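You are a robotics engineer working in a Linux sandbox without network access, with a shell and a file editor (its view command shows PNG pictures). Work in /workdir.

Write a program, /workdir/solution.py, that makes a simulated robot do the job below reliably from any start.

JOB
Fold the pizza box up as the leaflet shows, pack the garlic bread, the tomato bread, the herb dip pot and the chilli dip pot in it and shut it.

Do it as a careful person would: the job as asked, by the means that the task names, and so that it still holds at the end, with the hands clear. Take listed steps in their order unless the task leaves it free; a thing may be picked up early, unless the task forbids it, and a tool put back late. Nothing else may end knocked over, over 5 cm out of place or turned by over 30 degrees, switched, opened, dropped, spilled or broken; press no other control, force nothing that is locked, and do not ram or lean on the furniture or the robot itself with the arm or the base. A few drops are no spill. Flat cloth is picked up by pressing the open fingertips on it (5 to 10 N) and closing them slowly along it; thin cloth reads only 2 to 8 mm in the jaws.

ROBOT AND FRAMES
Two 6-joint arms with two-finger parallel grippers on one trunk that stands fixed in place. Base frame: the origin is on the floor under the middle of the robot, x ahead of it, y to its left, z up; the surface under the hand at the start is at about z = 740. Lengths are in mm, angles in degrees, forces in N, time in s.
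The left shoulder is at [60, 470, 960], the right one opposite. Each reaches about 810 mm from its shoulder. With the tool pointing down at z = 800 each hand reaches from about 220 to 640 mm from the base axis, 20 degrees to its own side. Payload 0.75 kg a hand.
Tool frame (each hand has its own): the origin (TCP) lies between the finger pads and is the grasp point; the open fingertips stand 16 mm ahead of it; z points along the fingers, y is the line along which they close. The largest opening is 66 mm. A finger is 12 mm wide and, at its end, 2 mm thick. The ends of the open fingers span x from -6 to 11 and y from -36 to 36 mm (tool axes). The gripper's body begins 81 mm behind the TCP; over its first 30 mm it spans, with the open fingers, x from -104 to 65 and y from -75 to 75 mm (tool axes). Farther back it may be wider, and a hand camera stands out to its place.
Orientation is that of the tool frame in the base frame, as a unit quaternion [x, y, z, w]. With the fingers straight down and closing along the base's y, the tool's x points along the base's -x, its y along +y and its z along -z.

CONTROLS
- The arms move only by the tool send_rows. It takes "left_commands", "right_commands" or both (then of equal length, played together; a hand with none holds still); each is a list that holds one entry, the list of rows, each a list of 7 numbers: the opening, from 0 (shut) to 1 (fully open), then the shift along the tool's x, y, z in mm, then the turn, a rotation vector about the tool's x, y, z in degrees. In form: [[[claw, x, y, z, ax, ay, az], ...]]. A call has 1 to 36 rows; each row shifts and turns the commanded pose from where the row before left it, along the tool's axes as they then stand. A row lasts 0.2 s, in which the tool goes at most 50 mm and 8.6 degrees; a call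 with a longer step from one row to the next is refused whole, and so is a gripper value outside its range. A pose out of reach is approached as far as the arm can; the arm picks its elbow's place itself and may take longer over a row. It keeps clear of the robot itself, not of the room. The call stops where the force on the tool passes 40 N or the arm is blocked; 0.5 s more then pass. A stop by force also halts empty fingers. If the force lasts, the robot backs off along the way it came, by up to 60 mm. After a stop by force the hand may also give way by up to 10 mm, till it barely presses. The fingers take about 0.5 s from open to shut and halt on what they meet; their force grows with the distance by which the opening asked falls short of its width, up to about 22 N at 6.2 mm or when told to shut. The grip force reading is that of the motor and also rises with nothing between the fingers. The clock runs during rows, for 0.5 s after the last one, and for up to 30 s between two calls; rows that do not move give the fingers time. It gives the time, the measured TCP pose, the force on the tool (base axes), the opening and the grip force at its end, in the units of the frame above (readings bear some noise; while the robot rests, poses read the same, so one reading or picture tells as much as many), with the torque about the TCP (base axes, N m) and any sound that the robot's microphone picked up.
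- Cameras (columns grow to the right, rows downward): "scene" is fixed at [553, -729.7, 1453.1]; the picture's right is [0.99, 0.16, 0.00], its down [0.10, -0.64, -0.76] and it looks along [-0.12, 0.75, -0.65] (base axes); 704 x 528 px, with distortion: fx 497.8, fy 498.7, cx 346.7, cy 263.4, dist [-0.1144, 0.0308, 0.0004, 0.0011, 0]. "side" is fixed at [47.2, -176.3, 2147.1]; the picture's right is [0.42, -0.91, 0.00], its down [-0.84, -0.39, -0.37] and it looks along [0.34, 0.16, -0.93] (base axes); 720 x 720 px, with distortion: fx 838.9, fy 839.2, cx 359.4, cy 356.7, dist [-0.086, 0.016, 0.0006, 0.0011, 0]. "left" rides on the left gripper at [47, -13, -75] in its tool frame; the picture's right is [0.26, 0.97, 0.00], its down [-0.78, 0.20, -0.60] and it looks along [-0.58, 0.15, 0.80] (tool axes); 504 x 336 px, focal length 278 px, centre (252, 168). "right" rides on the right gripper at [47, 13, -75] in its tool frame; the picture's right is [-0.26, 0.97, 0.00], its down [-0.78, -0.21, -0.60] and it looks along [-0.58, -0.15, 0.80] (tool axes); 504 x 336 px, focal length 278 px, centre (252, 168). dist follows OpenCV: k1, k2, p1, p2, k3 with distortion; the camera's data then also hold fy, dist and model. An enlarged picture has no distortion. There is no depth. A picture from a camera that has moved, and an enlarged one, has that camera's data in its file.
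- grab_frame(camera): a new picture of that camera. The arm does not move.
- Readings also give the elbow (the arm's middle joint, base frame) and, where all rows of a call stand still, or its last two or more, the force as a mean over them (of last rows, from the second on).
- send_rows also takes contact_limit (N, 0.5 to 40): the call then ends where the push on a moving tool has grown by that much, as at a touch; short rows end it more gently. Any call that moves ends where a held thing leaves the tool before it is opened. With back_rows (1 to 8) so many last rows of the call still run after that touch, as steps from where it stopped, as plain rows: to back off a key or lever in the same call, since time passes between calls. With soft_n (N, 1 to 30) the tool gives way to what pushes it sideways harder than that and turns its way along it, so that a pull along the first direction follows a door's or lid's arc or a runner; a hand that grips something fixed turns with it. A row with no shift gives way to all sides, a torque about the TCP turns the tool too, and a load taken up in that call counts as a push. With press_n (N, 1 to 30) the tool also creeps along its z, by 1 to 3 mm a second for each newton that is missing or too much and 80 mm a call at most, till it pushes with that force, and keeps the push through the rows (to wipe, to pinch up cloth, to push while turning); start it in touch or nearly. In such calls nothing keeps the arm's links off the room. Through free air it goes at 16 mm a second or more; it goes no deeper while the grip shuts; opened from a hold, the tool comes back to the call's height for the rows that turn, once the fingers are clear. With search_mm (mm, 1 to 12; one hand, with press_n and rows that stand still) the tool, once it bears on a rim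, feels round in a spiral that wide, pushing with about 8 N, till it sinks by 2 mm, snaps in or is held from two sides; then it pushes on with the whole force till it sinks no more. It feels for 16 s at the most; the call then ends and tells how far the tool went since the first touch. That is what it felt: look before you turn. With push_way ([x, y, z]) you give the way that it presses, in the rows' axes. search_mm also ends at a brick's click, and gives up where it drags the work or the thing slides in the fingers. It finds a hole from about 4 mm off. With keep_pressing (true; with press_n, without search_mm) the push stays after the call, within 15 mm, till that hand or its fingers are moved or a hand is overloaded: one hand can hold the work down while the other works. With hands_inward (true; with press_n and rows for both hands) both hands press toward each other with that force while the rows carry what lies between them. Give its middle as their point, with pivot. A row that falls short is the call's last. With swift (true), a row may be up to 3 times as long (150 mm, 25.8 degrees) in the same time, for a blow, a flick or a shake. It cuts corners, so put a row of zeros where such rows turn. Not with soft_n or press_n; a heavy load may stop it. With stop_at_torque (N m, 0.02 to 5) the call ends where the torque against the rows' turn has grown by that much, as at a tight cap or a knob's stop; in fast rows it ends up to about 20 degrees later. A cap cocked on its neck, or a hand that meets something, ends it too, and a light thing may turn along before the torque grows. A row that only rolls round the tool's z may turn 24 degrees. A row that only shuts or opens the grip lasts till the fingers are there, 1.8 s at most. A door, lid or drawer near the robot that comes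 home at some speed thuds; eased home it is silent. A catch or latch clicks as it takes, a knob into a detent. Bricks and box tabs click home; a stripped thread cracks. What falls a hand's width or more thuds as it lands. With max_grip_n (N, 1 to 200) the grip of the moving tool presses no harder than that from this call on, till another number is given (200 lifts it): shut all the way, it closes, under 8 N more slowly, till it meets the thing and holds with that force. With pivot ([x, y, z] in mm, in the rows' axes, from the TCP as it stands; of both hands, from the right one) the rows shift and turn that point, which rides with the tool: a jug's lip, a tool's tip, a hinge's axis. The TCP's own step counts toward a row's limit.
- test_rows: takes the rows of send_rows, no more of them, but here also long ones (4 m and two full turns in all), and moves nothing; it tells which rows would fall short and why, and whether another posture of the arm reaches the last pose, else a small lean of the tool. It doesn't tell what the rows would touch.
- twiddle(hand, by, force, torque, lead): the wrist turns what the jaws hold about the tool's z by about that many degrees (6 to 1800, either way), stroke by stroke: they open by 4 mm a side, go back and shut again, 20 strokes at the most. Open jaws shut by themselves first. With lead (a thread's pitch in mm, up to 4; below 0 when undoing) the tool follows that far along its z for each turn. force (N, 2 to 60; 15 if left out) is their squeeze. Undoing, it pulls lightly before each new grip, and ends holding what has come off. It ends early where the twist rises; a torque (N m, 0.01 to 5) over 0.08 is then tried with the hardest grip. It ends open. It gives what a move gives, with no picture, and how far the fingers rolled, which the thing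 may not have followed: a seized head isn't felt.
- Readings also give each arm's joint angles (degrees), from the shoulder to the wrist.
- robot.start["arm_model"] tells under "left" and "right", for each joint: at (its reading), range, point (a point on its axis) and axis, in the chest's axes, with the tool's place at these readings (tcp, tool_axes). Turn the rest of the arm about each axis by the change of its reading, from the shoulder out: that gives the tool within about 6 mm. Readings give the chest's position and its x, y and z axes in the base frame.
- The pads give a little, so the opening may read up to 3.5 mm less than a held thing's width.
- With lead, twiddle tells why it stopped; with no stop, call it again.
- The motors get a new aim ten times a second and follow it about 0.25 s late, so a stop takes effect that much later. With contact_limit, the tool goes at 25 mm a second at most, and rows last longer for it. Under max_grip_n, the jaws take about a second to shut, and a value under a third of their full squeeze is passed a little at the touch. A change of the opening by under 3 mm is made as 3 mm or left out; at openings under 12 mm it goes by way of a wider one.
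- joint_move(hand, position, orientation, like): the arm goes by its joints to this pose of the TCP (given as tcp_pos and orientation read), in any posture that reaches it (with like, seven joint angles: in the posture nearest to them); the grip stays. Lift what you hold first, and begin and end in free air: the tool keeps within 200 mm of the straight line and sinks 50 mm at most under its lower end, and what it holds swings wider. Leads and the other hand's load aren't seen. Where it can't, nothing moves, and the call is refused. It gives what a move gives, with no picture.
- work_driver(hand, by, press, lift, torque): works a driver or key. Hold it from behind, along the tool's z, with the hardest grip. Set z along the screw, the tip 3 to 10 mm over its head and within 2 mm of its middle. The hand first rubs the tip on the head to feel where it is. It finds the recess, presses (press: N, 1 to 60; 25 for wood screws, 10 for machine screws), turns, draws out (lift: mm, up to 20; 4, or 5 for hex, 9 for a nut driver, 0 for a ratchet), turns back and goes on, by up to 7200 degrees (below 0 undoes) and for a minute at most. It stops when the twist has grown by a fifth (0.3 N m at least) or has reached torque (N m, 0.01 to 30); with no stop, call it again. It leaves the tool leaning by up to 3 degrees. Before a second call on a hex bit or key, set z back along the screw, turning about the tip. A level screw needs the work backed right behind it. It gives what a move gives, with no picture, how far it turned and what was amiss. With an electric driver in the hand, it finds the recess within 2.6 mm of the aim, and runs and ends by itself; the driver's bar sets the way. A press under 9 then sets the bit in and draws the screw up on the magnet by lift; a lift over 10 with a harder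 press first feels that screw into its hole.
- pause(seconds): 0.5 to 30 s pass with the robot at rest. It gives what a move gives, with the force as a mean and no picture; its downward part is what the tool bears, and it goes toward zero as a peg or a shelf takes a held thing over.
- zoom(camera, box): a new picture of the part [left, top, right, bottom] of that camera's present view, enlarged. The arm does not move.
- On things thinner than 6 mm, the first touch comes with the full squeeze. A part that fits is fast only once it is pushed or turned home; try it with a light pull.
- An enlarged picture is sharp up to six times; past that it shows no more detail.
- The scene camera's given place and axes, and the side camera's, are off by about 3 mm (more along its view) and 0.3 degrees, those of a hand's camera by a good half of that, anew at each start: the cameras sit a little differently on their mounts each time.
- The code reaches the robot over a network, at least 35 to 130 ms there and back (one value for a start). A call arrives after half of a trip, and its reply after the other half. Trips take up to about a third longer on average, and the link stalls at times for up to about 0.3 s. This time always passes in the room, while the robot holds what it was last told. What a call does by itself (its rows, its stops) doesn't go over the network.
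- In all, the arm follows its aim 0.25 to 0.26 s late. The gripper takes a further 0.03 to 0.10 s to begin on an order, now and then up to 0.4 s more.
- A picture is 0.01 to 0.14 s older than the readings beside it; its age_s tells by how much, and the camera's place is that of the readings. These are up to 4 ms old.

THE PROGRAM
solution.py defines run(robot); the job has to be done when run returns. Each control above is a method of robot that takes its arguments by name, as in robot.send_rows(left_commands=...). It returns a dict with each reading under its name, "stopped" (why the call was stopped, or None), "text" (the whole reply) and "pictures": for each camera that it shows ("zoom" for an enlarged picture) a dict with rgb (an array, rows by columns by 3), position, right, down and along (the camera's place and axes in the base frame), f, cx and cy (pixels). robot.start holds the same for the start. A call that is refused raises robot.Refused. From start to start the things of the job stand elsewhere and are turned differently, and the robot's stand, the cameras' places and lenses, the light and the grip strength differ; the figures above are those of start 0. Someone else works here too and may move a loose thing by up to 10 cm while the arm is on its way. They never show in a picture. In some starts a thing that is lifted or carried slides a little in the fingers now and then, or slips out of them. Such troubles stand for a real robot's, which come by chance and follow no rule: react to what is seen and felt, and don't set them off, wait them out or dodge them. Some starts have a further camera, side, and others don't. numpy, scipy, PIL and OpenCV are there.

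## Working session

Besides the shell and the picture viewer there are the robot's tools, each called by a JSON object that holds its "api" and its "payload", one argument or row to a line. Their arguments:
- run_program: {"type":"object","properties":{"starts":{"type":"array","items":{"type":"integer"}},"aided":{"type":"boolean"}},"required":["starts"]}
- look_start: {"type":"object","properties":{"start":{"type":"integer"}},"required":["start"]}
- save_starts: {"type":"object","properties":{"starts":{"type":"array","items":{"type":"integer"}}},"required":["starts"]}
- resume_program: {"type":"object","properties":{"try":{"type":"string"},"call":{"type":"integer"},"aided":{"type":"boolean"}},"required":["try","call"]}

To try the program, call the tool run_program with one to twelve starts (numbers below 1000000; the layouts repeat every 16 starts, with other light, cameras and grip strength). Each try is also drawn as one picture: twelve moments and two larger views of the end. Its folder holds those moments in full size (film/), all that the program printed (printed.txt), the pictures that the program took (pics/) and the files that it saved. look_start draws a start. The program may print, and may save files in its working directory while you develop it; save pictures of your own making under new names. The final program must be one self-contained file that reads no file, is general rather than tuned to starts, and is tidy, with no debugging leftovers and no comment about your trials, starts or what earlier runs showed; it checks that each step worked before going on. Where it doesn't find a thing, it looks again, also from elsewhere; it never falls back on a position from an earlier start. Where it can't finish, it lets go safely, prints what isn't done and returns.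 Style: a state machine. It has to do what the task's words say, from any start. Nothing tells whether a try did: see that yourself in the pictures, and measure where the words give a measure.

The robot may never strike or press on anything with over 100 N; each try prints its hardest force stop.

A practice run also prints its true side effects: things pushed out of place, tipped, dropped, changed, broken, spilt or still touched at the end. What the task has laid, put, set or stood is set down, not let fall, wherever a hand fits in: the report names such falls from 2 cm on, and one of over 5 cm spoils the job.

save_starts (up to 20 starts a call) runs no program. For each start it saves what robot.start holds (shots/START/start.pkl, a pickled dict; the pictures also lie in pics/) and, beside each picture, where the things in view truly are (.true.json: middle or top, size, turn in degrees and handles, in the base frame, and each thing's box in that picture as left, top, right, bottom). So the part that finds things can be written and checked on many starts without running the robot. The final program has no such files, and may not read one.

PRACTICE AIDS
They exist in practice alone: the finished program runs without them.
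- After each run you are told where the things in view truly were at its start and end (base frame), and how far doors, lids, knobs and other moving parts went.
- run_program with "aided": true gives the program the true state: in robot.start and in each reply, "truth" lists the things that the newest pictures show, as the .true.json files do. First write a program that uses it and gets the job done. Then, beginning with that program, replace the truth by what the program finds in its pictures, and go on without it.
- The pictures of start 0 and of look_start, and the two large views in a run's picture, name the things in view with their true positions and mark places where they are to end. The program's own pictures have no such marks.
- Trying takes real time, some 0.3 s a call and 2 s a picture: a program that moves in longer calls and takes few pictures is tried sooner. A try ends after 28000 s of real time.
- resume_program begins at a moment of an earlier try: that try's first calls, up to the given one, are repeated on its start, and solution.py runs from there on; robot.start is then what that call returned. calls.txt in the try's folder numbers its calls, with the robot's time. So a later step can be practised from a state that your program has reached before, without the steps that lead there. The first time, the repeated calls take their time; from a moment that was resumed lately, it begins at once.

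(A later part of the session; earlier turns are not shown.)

View /tmp/a.png

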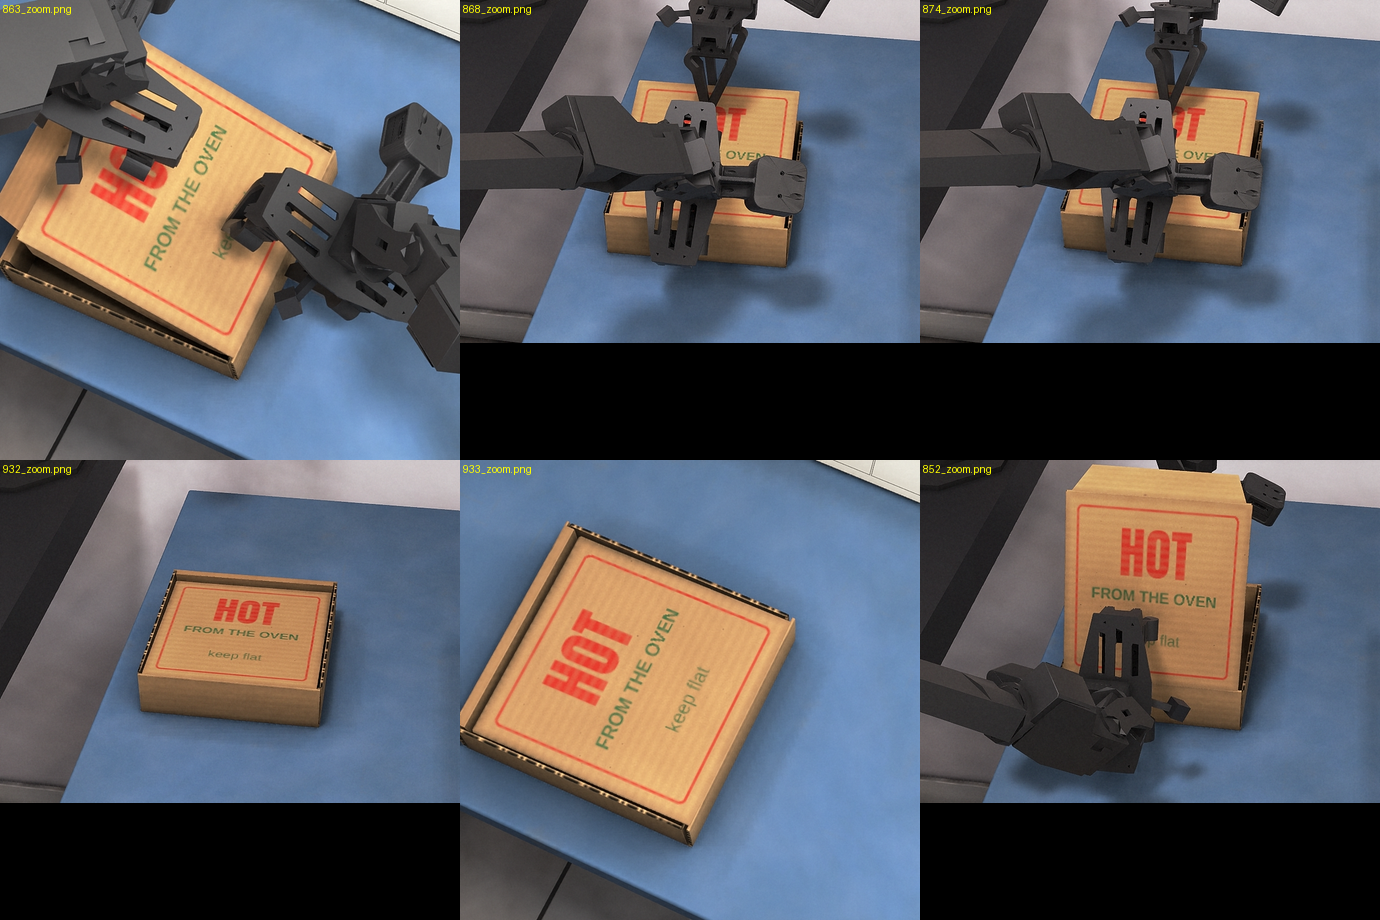

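```bash
cd /workdir; grep -l "save(job,'walls')\|save(job,'ears')\|save(job,'front')\|save(job,'in')\|save(job,'std')" exp/e*.py; for i in 17 18 19 20; do echo "=== e$i"; cat exp/e$i.py; done; for r in 034 035 036 037; do echo == $r; cat runs/${r}_start0/printed.txt | cut -c1-260; done
```

```text
exp/e10.py
exp/e11.py
exp/e12.py
exp/e14.py
exp/e15.py
exp/e16.py
exp/e17.py
exp/e18.py
exp/e19.py
exp/e5.py
exp/e8.py
exp/e9.py
=== e17
def run(robot):
    job=load(robot,'034','walls'); rig=job.rig; L,Rt=job.left,job.right
    f=Fr(*look(rig,job.origin,150,'side')); hold2(Rt,f,0,-300,away=-f.V)
    for sv,nm in ((1,'front'),(-1,'back')):
        for su,key in ((-1,'right'),(1,'left')):
            ear2(L,f,su,sv,lambda: two(rig,f.P(su*91.5,sv*90,25),f'{key} {nm} ear',f'{key} side'))
    leave(Rt); job.home(L,Rt)
    f=Fr(*look(rig,job.origin,150,'side')); log=lambda: front(rig,f); print(angles(rig)); save(job,'ears')
    f=raise_front(job,f,log); save(job,'front')
    roll_over(L,f,log)
    leave(L);leave(Rt); job.home(L,Rt); look(rig,f.O,170,'scene'); look(rig,f.O,170,'side'); save(job,'locked')
=== e18
def run(robot):
    job=load(robot,'035','front'); rig=job.rig; L,Rt=job.left,job.right
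    f=Fr(*look(rig,job.origin,150,'side')); log=lambda: front(rig,f)
    L.shift(30*Z)
    for s in (-1,1): nudge(L,f,s,40,log,104); L.shift(50*Z)
    save(job,'front')
    roll_over(L,f,log)
    leave(L);leave(Rt); job.home(L,Rt); look(rig,f.O,170,'scene'); look(rig,f.O,170,'side'); save(job,'locked')
=== e19
def roll_in(L, f, log, fw=80, limit=22):
    rig = L.rig; log()
    a0=now(rig,'front wall',50); ps0=a0+now(rig,'wall top',9)+now(rig,'inner wall',15)
    R=choose(L,across(f.V),lambda R:[(f.P(0,150,80),R),(f.P(0,90,20),R)])
    R0=R; R=turn(f.U,-15)@R; y=R[:,1]*np.sign(R[:,1]@f.V)
    def st(a,ps,gap=None,F=0,dv=0):
        if ps<=105: e=chain(a,ps,47.7,1.5)+vec(9+dv,-12)
        else: e=chain(a,ps,33,2.5)+vec(4*max(sin(ps),0)+3*np.clip((230-ps)/40,0,1),0)
        if gap is None: gap=min(66,(98.5+25*cos(a)-e[0])/(y@f.V))
        return At(f.P(0,*e)+y*gap/2,R,gap,push=F*(-sin(ps)*f.V+cos(ps)*Z))
    L.swing_to(st(a0,ps0,50,0,10).p+50*Z,R,50); L.move(st(a0,ps0,50,0,10))
    way=[(a0,ps0,50),(65,85,50,1),(75,105,50,1),(fw,120,60,2),(fw,135,66,2),(fw,150,66,2),(fw,165,66,3),(fw,180,66,4),(fw,195,56,4),(fw,210,None,5),(fw+3,225,None,5),(88,240,None,5)]
    L.move(*[st(*x) for x in way],step=6); print(log())
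    return R0
def run(robot):
    job=load(robot,'036','front'); rig=job.rig; L,Rt=job.left,job.right
    f=Fr(*look(rig,job.origin,150,'side')); log=lambda: front(rig,f)
    R=roll_in(L,f,log); save(job,'in')
    def st(tag): print(tag,L.pose()[0]@f.B-f.O@f.B,L.read('gripper_width'),L.read('finger_force'),L.read('contact_force')@f.B,log())
    L.move(At(f.P(0,81,14),R,34,NO_PUSH,rows=4),At(f.P(0,81,8),R,34,NO_PUSH,rows=3)); st('low')
    L.move(At(f.P(0,90,8),R,0,rows=6),At(rows=3)); st('squeeze'); L.raw_view()
    L.move(At(f.P(0,93,8),push=5*Z,rows=4)); st('lift')
    L.move(At(push=NO_PUSH,rows=4)); st('none')
    L.grip(40,3); L.shift(70*Z); print('off',log())
    save(job,'locked')
=== e20
def run(robot):
    job=load(robot,'037','in'); rig=job.rig; L,Rt=job.left,job.right
    f=Fr(*look(rig,job.origin,150,'side')); log=lambda: front(rig,f)
    R=choose(L,across(f.V),lambda R:[(f.P(0,150,80),R),(f.P(0,90,20),R)])
    def st(tag): print(tag,L.pose()[0]@f.B-f.O@f.B,L.read('gripper_width'),L.read('finger_force'),L.read('contact_force')@f.B,log())
    L.move(At(f.P(0,81,20),R,34,NO_PUSH,rows=4)); st('low')
    L.move(At(f.P(0,90,20),R,0,rows=6),At(rows=3)); st('squeeze'); L.raw_view()
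    L.move(At(f.P(0,92,20),push=-15*Z,rows=4)); st('p15')
    L.move(At(push=-28*Z,rows=4)); st('p28')
    for g in (16,12,8):
        L.grip(0,rows=3,max_grip_n=g); st(f'grip{g}')
    L.raw_view()
    L.move(At(push=NO_PUSH,rows=4),max_grip_n=200); st('none')
    L.grip(40,3); L.shift(70*Z); print('off',log())
    save(job,'locked')
== 034
  roll w2.5 f22 M-0.33 F(5,5) A=138.0 @336,133,177
  off A=83.1 @380,116,175
  roll w2.5 f22 M-0.27 F(2,4) A=138.3 @376,120,175
  off A=83.4 @383,119,176
SAVED walls call 286 t 595.2
[289 601.5] hold r [  -3.7 -213.7    2.6] miss [-3.7  1.3 -0.4] F [ 3.5  4.5 23.1] w 49.8 0.1 box ([383.0, 119.0, 742.0], 176.0, 0) LBE=-1.1 LLW=0.6 LS=83.4 RBE=-1.1 RS=82.8
[294 609.7]  l [-92.9 109.3  28.2] miss [-4.5 12.6 -3.1] F [-7.3 11.7  4.9] w 65.0 0.0 box ([395.0, 112.0, 744.0], 173.0, 1) BW=1.3 FW=-6.4 LLW=0.6 RBE=-1.1 RFE=15.1 RS=116.4 WT=1.9
[297 611.4]  l [-94.4  63.   29.1] miss [-3.2  1.2 -0.2] F [-3.8  4.7  1.3] w 40.3 0.0 box ([397.0, 111.0, 742.0], 173.0, 0) LBE=-1.1 LLW=0.6 RBE=-1.1 RFE=1.7 RS=99.6
[300 613.4]  l [-88.1  54.7  26.3] miss [-0.6  1.2 -0.2] F [-3.7  5.1  2.8] w 15.7 0.1 box ([397.0, 111.0, 742.0], 173.0, 0) LBE=-1.1 LLW=0.6 RBE=-1.1 RFE=1.7 RS=94.6
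[303 615.3]  l [-76.   52.8  84.4] miss [-0.5 -0.7 -2.1] F [-1.2  0.1 -3.1] w 60.2 0.1 box ([401.0, 110.0, 742.0], 172.0, 0) LBE=-1.1 LLW=0.6 RBE=-1.1 RFE=1.5 RS=83.3
lean [  0.   0. -57.] |  |  | w15.7 f0.1 |  | off | 
== 035
flip 1 lean 0 | 34.4/85.2 @383,119,176 | 100.0/84.2 @383,119,176 | 156.0/77.4 @383,119,176 | off | 90.5/80.1 @380,118,176
flip -1 lean 0 | 36.1/83.5 @380,118,176 | 99.7/83.7 @380,118,176 | 152.2/78.5 @382,118,176 | off | 90.5/77.5 @382,118,176
flip 1 lean 0 | 33.2/82.4 @382,118,176 | 95.3/81.8 @382,118,176 | 153.0/78.9 @381,118,176 | off | 90.1/77.8 @381,118,176
flip -1 lean -24 | 35.1/86.9 @381,118,176 | 95.0/87.4 @381,118,176 | 145.1/72.9 @381,118,176 | off | 86.3/70.0 @381,118,176
box ([381.0, 118.0, 742.0], 176.0, 0) RFE=90.3
SAVED ears call 348 t 724.0
lean 0.0 q [-29.7  28.4 113.9   1.1  37.3 -28.1]
w66 f0 M0.72 F(-3,22) tip(1.7,-0.3) | w62 f10 M-0.56 F(-0,20) tip(4.0,-0.4) | w62 | w62 | w60 | w53 | w48 | w48 f11 M-0.36 F(5,24) tip(14.4,0.1) | None
rest FW -0 6 13 ears 90 90 sides 78 70 @382,106,176
FW 90 6 6 ears 90 91 sides 78 70 @383,105,176
off FW 50 9 15 ears 90 90 sides 78 70 @383,105,176
SAVED front call 378 t 782.5
(84, 150, 66, 2) [3.6 0.7 5.2] 66.1 0.1 [-4.1  3.9  3.5] FW 92 18 26 ears 100 100 sides 78 71 @383,105,176
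(87, 180, 60, 4) [3.4 2.6 5.9] 60.8 1.6 [-0.3  1.5  7.3] FW 94 31 41 ears 108 108 sides 78 76 @383,105,176
(87, 210, None, 5) [ 3.8  1.6 14.7] 38.6 1.2 [-6.5  4.4 23.4] FW 93 31 60 ears 106 110 sides 81 81 @383,105,176
  STOP 793.6 stopped in row 4 (left hand): the force on the tool passed its limit at 43 N (the readings are from after the stop); the commanded pose is now the mea
(90, 240, None, 5) [ 5.1 -2.5 28.3] 36.4 2.9 [-0.8 -0.6  1.3] FW 91 30 65 ears 94 93 sides 81 82 @383,104,175
SAVED locked call 397 t 804.5
== 036
nudged FW 50 9 15 ears 90 90 sides 92 70 @383,105,176 -> FW 50 9 15 ears 90 ? sides 83 70 @383,104,176
nudged FW 49 9 15 ears 90 90 sides 83 92 @381,105,177 -> FW 49 9 15 ears ? 90 sides 83 84 @380,105,177
SAVED front call 395 t 811.2
(80, 150, 66, 2) [3.7 1.2 4.4] 65.8 0.0 [-4.6  3.4  4.2] FW 91 17 24 ears 91 91 sides 83 84 @380,105,177
(80, 180, 66, 4) [ 3.5 -0.4  4.6] 66.1 0.6 [ 0.4 -0.7  6.6] FW 89 40 40 ears 92 92 sides 83 84 @380,105,177
(80, 195, 56, 4) [3.2 3.4 3.7] 56.6 1.3 [-1.2  0.2  9.1] FW 84 60 42 ears 93 93 sides 85 85 @380,105,177
(80, 210, None, 5) [3.1 5.9 3.1] 33.9 2.3 [ 0.2 -0.2  7.5] FW 82 73 51 ears 89 89 sides 89 89 @380,105,177
(83, 225, None, 5) [3.2 5.8 3. ] 31.6 1.9 [-0.5 -0.9  7.2] FW 86 79 59 ears 89 89 sides 89 89 @380,105,177
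(88, 240, None, 5) [3.1 5.5 3.2] 28.8 1.2 [ 0.  -1.7  5.2] FW 88 89 58 ears 90 90 sides 89 89 @380,105,177
(90, 255, None, 4) [2.7 2.9 5.2] 21.6 2.0 [ 0.8 -2.5  7. ] FW 88 91 64 ears 90 90 sides 89 89 @380,105,177
squeeze 17.6 FW 89 91 70 ears 90 90 sides 89 89 @380,105,177
off FW 51 50 36 ears 89 89 sides 83 84 @380,105,177
SAVED locked call 424 t 841.5
== 037
FW 87 74 76 ears 89 89 sides 89 89 @380,105,177
SAVED in call 402 t 823.5
low [ 2.2 83.8 13.7] 33.3 2.9 [-4.8  5.5  7. ] FW 91 71 76 ears 93 93 sides 88 88 @380,105,177
squeeze [ 3.8 95.6 12.5] 8.4 19.6 [ 2.8 -2.4 -1.7] FW 90 69 111 ears 90 90 sides 88 88 @381,105,176
lift [ 3.8 95.6 12.6] 8.4 19.8 [-1.3 -0.2 -5.9] FW 90 69 111 ears 90 90 sides 88 88 @381,105,176
none [ 4.1 95.6 12.5] 8.4 19.8 [ 2.4 -1.5  6.8] FW 90 69 111 ears 90 90 sides 88 88 @381,105,176
off FW 52 39 64 ears 88 88 sides 83 84 @381,105,176
SAVED locked call 415 t 835.7
```

```bash
cd /workdir && ls && wc -l src/*.py exp/lib.py dev/*.py && cat build.sh && cat src/a_geom.py src/b_cam.py
```

```text
__pycache__
build.sh
dev
exp
pics
runs
shots
solution.py
src
start0
t1.py
t2.py
t3.py
t4.py
t5.py
t6.py
t7.py
t8.py
t9.py
  147 src/a_geom.py
   78 src/b_cam.py
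  204 src/c_arm.py
  107 src/d_blank.py
   68 src/m_job.py
  399 exp/lib.py
   19 dev/base.py
   48 dev/dev.py
   15 dev/fitk.py
   45 dev/flat.py
   30 dev/kin.py
   19 dev/lay.py
   68 dev/lib.py
   11 dev/mos.py
    8 dev/off.py
   28 dev/ortho.py
 1294 total
#!/bin/bash
# build.sh exp.py : dev build;  build.sh : final build
cd /workdir
if [ -n "$1" ]; then cat src/*.py dev/dev.py "$@" > solution.py; else cat src/*.py | python3 dev/strip.py > solution.py; fi
python3 -m py_compile solution.py
"""Folds a pizza box from its blank, packs two breads and two dip pots in it and shuts it."""
import math
from collections import namedtuple

import cv2
import numpy as np
from scipy.ndimage import map_coordinates
from scipy.optimize import least_squares
from scipy.spatial.transform import Rotation

TABLE = 740.0
X, Y, Z = np.eye(3)
HANDS = ("left", "right")


class Trouble(Exception):
    """A step has failed in a way that the program cannot mend."""


# ------------------------------------------------------------------ geometry

def vec(*a):
    return np.array(a, float)


def unit(v):
    v = np.asarray(v, float)
    return v / np.linalg.norm(v)


def sin(deg):
    return math.sin(math.radians(deg))


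def cos(deg):
    return math.cos(math.radians(deg))


def turn(axis, deg):
    return Rotation.from_rotvec(unit(axis) * math.radians(deg)).as_matrix()


def rotvec(R):
    return np.degrees(Rotation.from_matrix(R).as_rotvec())


def from_rotvec(w):
    return Rotation.from_rotvec(np.radians(w)).as_matrix()


def rx(a):
    c, s = math.cos(a), math.sin(a)
    return np.array([[1, 0, 0], [0, c, -s], [0, s, c]])


def ry(a):
    c, s = math.cos(a), math.sin(a)
    return np.array([[c, 0, s], [0, 1, 0], [-s, 0, c]])


def rz(a):
    c, s = math.cos(a), math.sin(a)
    return np.array([[c, -s, 0], [s, c, 0], [0, 0, 1]])


def tool_axes(z, y):
    """The tool's axes with the fingers along z, closing as nearly as can be along y."""
    z = unit(z)
    y = unit(y - z * np.dot(y, z))
    return np.column_stack([np.cross(y, z), y, z])


def jacobian(f, x, step=0.01):
    r = f(x)
    return r, np.column_stack([(f(x + step * e) - r) / step for e in np.eye(len(x))])


# ---------------------------------------------------------------- kinematics

MIRROR = {"left": vec(-1, 1, 1, -1, 1, -1), "right": np.ones(6)}
LOW = np.radians([-175, -104, 2, -175, -105, -175])
HIGH = np.radians([175, 70, 178, 175, 126, 175])
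UPPER, FORE, HAND = vec(60, 0, 300), 300.0, 199.8
FLANGE = np.array([[0, 0, 1], [0, 1, 0], [-1, 0, 0.0]])
ERROR_SPREAD = np.r_[1.5, 0.7, 0.7, 4, 2, 4, 5, 5, 3, 4, 2, 2, 1, 1, 1, 2, 2, 2, 0.2, 0.2, 0.2]
STIFFNESS = vec(2.0, 4.6, 4.0, 1.65, 2.2, 0.5)
NO_ERROR = np.zeros(len(ERROR_SPREAD))


def links(shoulder, q, e=NO_ERROR):
    """Elbow, wrist, TCP, tool axes and joint axes of an arm whose build is off by e."""
    q = q + np.radians(e[:6])
    r1 = rz(q[0])
    r2 = r1 @ ry(q[1])
    r3 = r2 @ ry(q[2] - math.pi / 2)
    r4 = r3 @ rx(q[3])
    r5 = r4 @ ry(q[4])
    r6 = r5 @ rx(q[5])
    elbow = shoulder + e[6:9] + r1[:, 0] * e[9] + r2 @ UPPER + r2[:, 2] * e[10]
    wrist = elbow + r3[:, 0] * (FORE + e[11]) + r4 @ e[12:15]
    R = r6 @ FLANGE
    tcp = wrist + R[:, 2] * HAND + R @ e[15:18]
    if e is not NO_ERROR:
        R = R @ from_rotvec(e[18:])
    return elbow, wrist, tcp, R, np.array([Z, r2[:, 1], r3[:, 1], r4[:, 0], r5[:, 1], r6[:, 0]])


def forward(shoulder, q, e=NO_ERROR):
    return links(shoulder, q, e)[2:4]


def inverse(shoulder, p, R, like):
    """The joint angles nearest to `like` that give a pose, or None if it is out of reach."""
    w = p - HAND * R[:, 2] - shoulder
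    out = math.hypot(w[0], w[1])
    d, upper, bend = math.hypot(out, w[2]), np.linalg.norm(UPPER), math.atan2(UPPER[0], UPPER[2])
    if not 100 < d < upper + FORE - 0.1:
        return None
    q1 = math.atan2(w[1], w[0])
    q2 = math.atan2(out, w[2]) - math.acos((upper**2 + d * d - FORE**2) / (2 * upper * d)) - bend
    q3 = math.pi - math.acos((upper**2 + FORE**2 - d * d) / (2 * upper * FORE)) + bend
    M = (rz(q1) @ ry(q2 + q3 - math.pi / 2)).T @ R @ FLANGE.T
    options = []
    for s in (1, -1):
        q = vec(q1, q2, q3, math.atan2(s * M[1, 0], -s * M[2, 0]),
                s * math.acos(max(-1, min(1, M[0, 0]))), math.atan2(s * M[0, 1], s * M[0, 2]))
        q[5] += 2 * math.pi * round((like[5] - q[5]) / (2 * math.pi))
        options.append(q)
    return min(options, key=lambda q: np.abs(q - like)[3:5].sum())


def give_way(shoulder, q, force):
    """How far each joint's aim has to lie beyond it for the fingertips to push with a force."""
    elbow, wrist, tcp, R, axes = links(shoulder, q)
    levers = (tcp + 16 * R[:, 2] - np.array([shoulder, shoulder, elbow, wrist, wrist, wrist])) / 1000
    return np.radians((np.cross(levers, force) * axes).sum(1) / STIFFNESS)


def sag_and_friction(shoulder, q):
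    """How far each joint gives way to the arm's weight, and half of its dead band."""
    elbow, wrist, tcp, R, axes = links(shoulder, q)
    arms = np.array([elbow - shoulder, wrist - elbow, tcp - wrist, 100 * R[:, 0]]) / 1000
    give = np.array([[0, 0, 0, 0], [3.35, 2.05, 0.88, 0], [0, 1.58, 0.65, 0],
                     [0, 0, 2.47, -0.91], [0, 0, 1.85, -1.07], [0, 0, 0, 0]])
    sag = (np.cross(give @ arms, -Z) * axes).sum(1)
    return np.radians(sag), np.radians([0.26, 0.13 + 0.51 * abs(sag[1]), 0.45, 0.17, 0.15, 0.3])


# ------------------------------------------------------------------- cameras

class View:
    """A picture and the camera that took it."""

    def __init__(self, picture):
        self.rgb = np.asarray(picture["rgb"])
        self.p = np.array(picture["position"], float)
        self.R = np.column_stack([picture["right"], picture["down"], picture["along"]])
        self.f = vec(picture["f"], picture.get("fy", picture["f"]))
        self.c = vec(picture["cx"], picture["cy"])
        self.dist = np.array(picture["dist"], float) if "dist" in picture else None
        self.size = vec(*self.rgb.shape[1::-1])
        self.hidden = np.zeros(self.rgb.shape[:2], np.uint8)

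    def placed(self, p, R):
        other = object.__new__(View)
        other.__dict__.update(self.__dict__, p=p, R=R)
        return other

    def moved(self, x, about):
        """The view from a camera that is shifted by x[:3] and turned by x[3:] about a point."""
        R = from_rotvec(x[3:])
        return self.placed(about + R @ (self.p - about) + x[:3], R @ self.R)

    def project(self, P):
        d = (P - self.p) @ self.R
        a = d[..., :2] / np.maximum(d[..., 2:], 1.0)
        if self.dist is not None:
            k1, k2, p1, p2, k3 = self.dist
            x, y = np.clip(a[..., 0], -1.5, 1.5), np.clip(a[..., 1], -1.5, 1.5)
            r = x * x + y * y
            s = 1 + k1 * r + k2 * r * r + k3 * r**3
            a = np.stack([x * s + 2 * p1 * x * y + p2 * (r + 2 * x * x),
                          y * s + p1 * (r + 2 * y * y) + 2 * p2 * x * y], -1)
        return self.c + self.f * a

    def rays(self, pixels):
        a = (np.asarray(pixels, float).reshape(-1, 2) - self.c) / self.f
        if self.dist is not None:
            a = cv2.undistortPoints(a[:, None], np.eye(3), self.dist)[:, 0]
        return np.c_[a, np.ones(len(a))] @ self.R.T

    def on_level(self, pixels, z):
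        d = self.rays(pixels)
        return self.p + d * ((z - self.p[2]) / np.minimum(d[:, 2], -1e-3))[:, None]

    def normals(self, P, along, out):
        """Pixels of edge points, and the picture's unit vectors across the edge, to the side `out`."""
        q = self.project(P)
        n = (self.project(P + along) - q)[:, ::-1] * [1, -1]
        n /= np.maximum(np.linalg.norm(n, axis=1), 1e-9)[:, None]
        return q, n * np.where(((self.project(P + out) - q) * n).sum(1) < 0, -1, 1)[:, None]


def sample(image, pixels, order=1, outside=np.nan):
    return map_coordinates(image, [pixels[..., 1] - 0.5, pixels[..., 0] - 0.5], order=order, cval=outside)


def steps_down(image, hidden, q, n, reach, least):
    """Where the image falls most steeply along each normal: the offsets, and which are found."""
    s = np.arange(-reach - 1.5, reach + 1.6, 0.5)
    line = q[:, None] + s[None, :, None] * n[:, None]
    profile = sample(image, line)
    fall = np.nan_to_num(profile[:, :-4] - profile[:, 4:]) * (sample(hidden, line[:, 2:-2], 0, 1) == 0)
    s = s[2:-2]
    k = np.clip(np.argmax(fall * np.exp(-(s / reach)**2 / 2), 1), 1, len(s) - 2)
    a, b, c = (fall[np.arange(len(k)), k + i] for i in (-1, 0, 1))
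    offset = s[k] + 0.25 * np.clip((a - c) / np.minimum(a - 2 * b + c, -1e-6), -2, 2)
    return offset, (b > least) & (a > 0) & (c > 0)


def warmth(rgb):
    """High on cardboard, about zero on the robot and the floor, low on the blue table."""
    a = cv2.GaussianBlur(rgb.astype(np.float32), (0, 0), 0.7)
    return a[..., 0] - a[..., 2]
```

```bash
cd /workdir && cat src/c_arm.py
```

```text
# ---------------------------------------------------------------------- arms

OPEN = 66.0
TIP = vec(3, 0, 14)
NO_PUSH = np.zeros(3)
At = namedtuple("At", "p R gap push step rows", defaults=(None, None, None, None, None, 1))
FINGER_EDGES = np.array([
    [(7.2, -33.5, 18.53), (-3.77, -33.5, 19.04), Y], [(8.81, 33.5, 14.93), (-1.34, 33.5, 14.91), -Y],
    [(-3.94, -33.6, 16.75), (-9.79, -35, -5.29), Y], [(-1.85, 33.6, 13.43), (-8.19, 35, -6.59), -Y],
    [(5.89, -35.5, 21.54), (11.73, -42, -1.56), X], [(9.28, 34, 13.21), (16.03, 38, -11.88), X]])


class Arm:
    """One arm. Its poses are those of the point midway between the fingertips, as they truly stand."""

    def __init__(self, rig, name):
        self.rig, self.name = rig, name
        self.side = 1 if name == "left" else -1
        self.shoulder = vec(*rig.reading["chest position"]) + rig.reading["arm_model"][name]["point"][1]
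        self.error = np.zeros(len(ERROR_SPREAD))
        self.mount = np.zeros(3)
        self.aim = self.lead = self.joints()
        self.push = NO_PUSH
        self.sent = self.read_pose()
        self.heading = np.zeros(6)
        self.trim = np.zeros(6)
        self.gap = OPEN

    def read(self, what):
        return np.array(self.rig.reading[f"{self.name}_{what}"], float)

    def read_pose(self):
        return self.read("tcp_pos"), Rotation.from_quat(self.read("orientation")).as_matrix()

    def joints(self):
        rough = np.radians(np.delete(self.read("joint angles"), 2)) * MIRROR[self.name]
        fine = inverse(self.shoulder, *self.read_pose(), rough)
        return fine if fine is not None and np.abs(fine - rough).max() < 0.02 else rough

    def pose_at(self, q):
        p, R = forward(self.shoulder, q, self.error)
        return p + R @ TIP, R

    def pose(self):
        return self.pose_at(self.joints())

    def solve(self, p, R, like=None):
        """The joint readings at which the fingertips stand at a pose, or None if there are none."""
        offsets = np.radians(self.error[:6])
        q = vec(0, 0, 0, 0, 1, 0) if like is None else like
        tcp, axes = p - R @ TIP, R @ from_rotvec(self.error[18:]).T
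        for _ in range(3):
            q = inverse(self.shoulder, tcp, axes, q + offsets)
            if q is None:
                return None
            q = q - offsets
            tcp = tcp + p - self.pose_at(q)[0]
        return q if np.all(q > LOW + 0.03) and np.all(q < HIGH - 0.03) else None

    def command_for(self, q, push=NO_PUSH):
        """The pose to ask for so that the joints come to q in spite of weight and friction."""
        give = give_way(self.shoulder, q, push)
        lead = q + give
        self.heading = np.where(np.abs(lead - self.lead) > 2e-4, np.sign(lead - self.lead), self.heading)
        self.heading[1:3] = np.where(np.abs(give) > 0.003, np.sign(give), self.heading)[1:3]
        self.aim, self.lead, self.push = q, lead, push
        sag, friction = sag_and_friction(self.shoulder, q)
        return forward(self.shoulder, lead - sag + friction * self.heading + self.trim)

    def rows_to(self, q, gap, push):
        p, R = self.command_for(q, push)
        p0, R0 = self.sent
        w = rotvec(R0.T @ R)
        n = int(max(np.linalg.norm(p - p0) / 49, np.linalg.norm(w) / 8.5)) + 1
        self.sent, self.gap = (p, R), gap
        return [[float(np.clip(gap / OPEN, 0, 1)), *((R0 @ from_rotvec(w * i / n)).T @ (p - p0) / n).tolist(),
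                 *(w / n).tolist()] for i in range(n)]

    def line(self, way, step=25, swing=6):
        """Joint readings, openings and pushes along straight lines through a list of stations."""
        q, gap, push, out = self.aim, self.gap, self.push, []
        p0, R0 = self.pose_at(q)
        for station in way:
            p, R, end_gap, end_push = (old if new is None else new for old, new in zip((p0, R0, gap, push), station))
            w = rotvec(R0.T @ R)
            n = int(max(np.linalg.norm(p - p0) / (station.step or step), np.linalg.norm(w) / swing,
                        np.linalg.norm(end_push - push) / 8, station.rows - 1)) + 1
            for t in np.arange(1, n + 1) / n:
                q = self.solve(p0 + t * (p - p0), R0 @ from_rotvec(t * w), q)
                if q is None:
                    raise Trouble(f"the {self.name} arm cannot reach {np.round(p)}")
                out.append((q, gap + t * (end_gap - gap), push + t * (end_push - push)))
            p0, R0, gap, push = p, R, end_gap, end_push
        return out

    def sweep(self, q, gap=None):
        """The same along a straight line in the joints."""
        poses = [self.pose_at(self.aim + t * (q - self.aim)) for t in np.linspace(0, 1, 9)]
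        length = sum(max(np.linalg.norm(b[0] - a[0]) / 36, np.linalg.norm(rotvec(a[1].T @ b[1])) / 7)
                     for a, b in zip(poses, poses[1:]))
        n = int(length) + 2
        return [(self.aim + t * (q - self.aim), self.gap if gap is None else gap, NO_PUSH)
                for t in np.arange(1, n + 1) / n]

    def move(self, *way, step=25, swing=6, **options):
        return self.rig.play({self: self.line(way, step, swing)}, **options)

    def shift(self, d, gap=None, **options):
        return self.move(At(self.pose_at(self.aim)[0] + d, gap=gap, push=NO_PUSH), **options)

    def grip(self, gap, rows=1, **options):
        return self.rig.play({self: [(self.aim, gap, self.push)] * rows}, **options)

    def swing_to(self, p, R, gap=None):
        q = self.solve(p, R)
        if q is None:
            raise Trouble(f"the {self.name} arm cannot reach {np.round(p)}")
        self.trim = np.zeros(6)
        return self.rig.play({self: self.sweep(q, gap)})

    def settle(self, within=0.8, tries=3):
        """Takes out what is left between the aim and the readings. The hand must be free."""
        for _ in range(tries):
            miss = self.aim - self.joints()
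            if np.linalg.norm(self.pose()[0] - self.pose_at(self.aim)[0]) < within:
                break
            matters = np.abs(miss) > np.radians([0.04, 0.04, 0.06, 0.12, 0.12, 0.5])
            self.heading = np.where(matters, np.sign(miss), self.heading)
            self.trim = np.clip(self.trim + 0.8 * miss * matters, -0.012, 0.012)
            self.grip(self.gap)

    def resync(self):
        """After a stop the commanded pose is not known: sets it anew where the hand stands."""
        self.aim = self.lead = self.joints()
        self.heading, self.trim = np.zeros(6), np.zeros(6)
        self.sent = p, R = self.command_for(self.aim)
        self.rig.call("joint_move", hand=self.name, position=p.tolist(),
                      orientation=Rotation.from_matrix(R).as_quat().tolist(),
                      like=np.insert(np.degrees(self.aim * MIRROR[self.name]), 2, 0).tolist())

    def raw_view(self):
        """A picture from the hand's camera, with the camera's place in the tool's frame."""
        view = View(self.rig.call("grab_frame", camera=self.name)["pictures"][self.name])
        p, R = self.read_pose()
        return view.placed(R.T @ (view.p - p), R.T @ view.R)

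    def in_room(self, view, q, error=None):
        p, R = forward(self.shoulder, q, self.error if error is None else error)
        return view.placed(p + R @ (view.p + self.mount), R @ view.R)

    def find_mount(self, views):
        """Measures where the camera sits from the outline of the open fingers in its pictures."""
        mirror = vec(1, self.side, 1)
        t = np.linspace(0.12, 0.88, 10)[:, None]
        P = np.concatenate([a + t * (b - a) for a, b, _ in FINGER_EDGES]) * mirror
        along = np.repeat([unit(b - a) for a, b, _ in FINGER_EDGES], len(t), 0) * mirror
        out = np.repeat(FINGER_EDGES[:, 2], len(t), 0) * mirror
        bright = np.percentile([v.rgb.max(-1) for v in views], 70, axis=0).astype(np.float32)
        dark = -cv2.GaussianBlur(bright, (0, 0), 0.7)
        view = views[0].placed(np.mean([v.p for v in views], 0), views[0].R)
        x = np.zeros(3)
        for reach in (18, 10, 5, 3):
            q, n = view.placed(view.p + x, view.R).normals(P, along, out)
            offset, found = steps_down(dark, np.zeros(dark.shape), q, n, reach, 15)
            hits = q + offset[:, None] * n
            for _ in range(4):
                r, J = jacobian(lambda x: ((view.placed(view.p + x, view.R).project(P) - hits) * n).sum(1), x)
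                w = found / (1 + (4 * r / reach)**2)
                x = x - np.linalg.solve(J.T @ (J * w[:, None]) + 0.05 * np.eye(3), J.T @ (w * r))
        self.mount = x


class Rig:
    """The robot: its newest readings and its two arms."""

    def __init__(self, robot):
        self.robot, self.reading = robot, robot.start
        self.sounds = []
        self.left, self.right = self.arms = [Arm(self, name) for name in HANDS]

    def call(self, control, **arguments):
        reply = getattr(self.robot, control)(**arguments)
        if "left_tcp_pos" in reply:
            self.reading = reply
        return reply

    def play(self, paths, **options):
        """Plays joint paths of one arm or both. Returns why it was stopped, or None."""
        count = max(map(len, paths.values()))
        rows = {arm: [] for arm in paths}
        for i in range(count):
            parts = {arm: arm.rows_to(*path[min(i, len(path) - 1)]) for arm, path in paths.items()}
            for arm, part in parts.items():
                rows[arm] += part + [[part[-1][0]] + [0.0] * 6] * (max(map(len, parts.values())) - len(part))
        for i in range(0, max(map(len, rows.values())), 36):
            commands = {f"{arm.name}_commands": [r[i:i + 36]] for arm, r in rows.items()}
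            stopped = self.call("send_rows", **commands, **options)["stopped"]
            if stopped:
                for arm in self.arms:
                    arm.resync()
                return stopped
        return None
```

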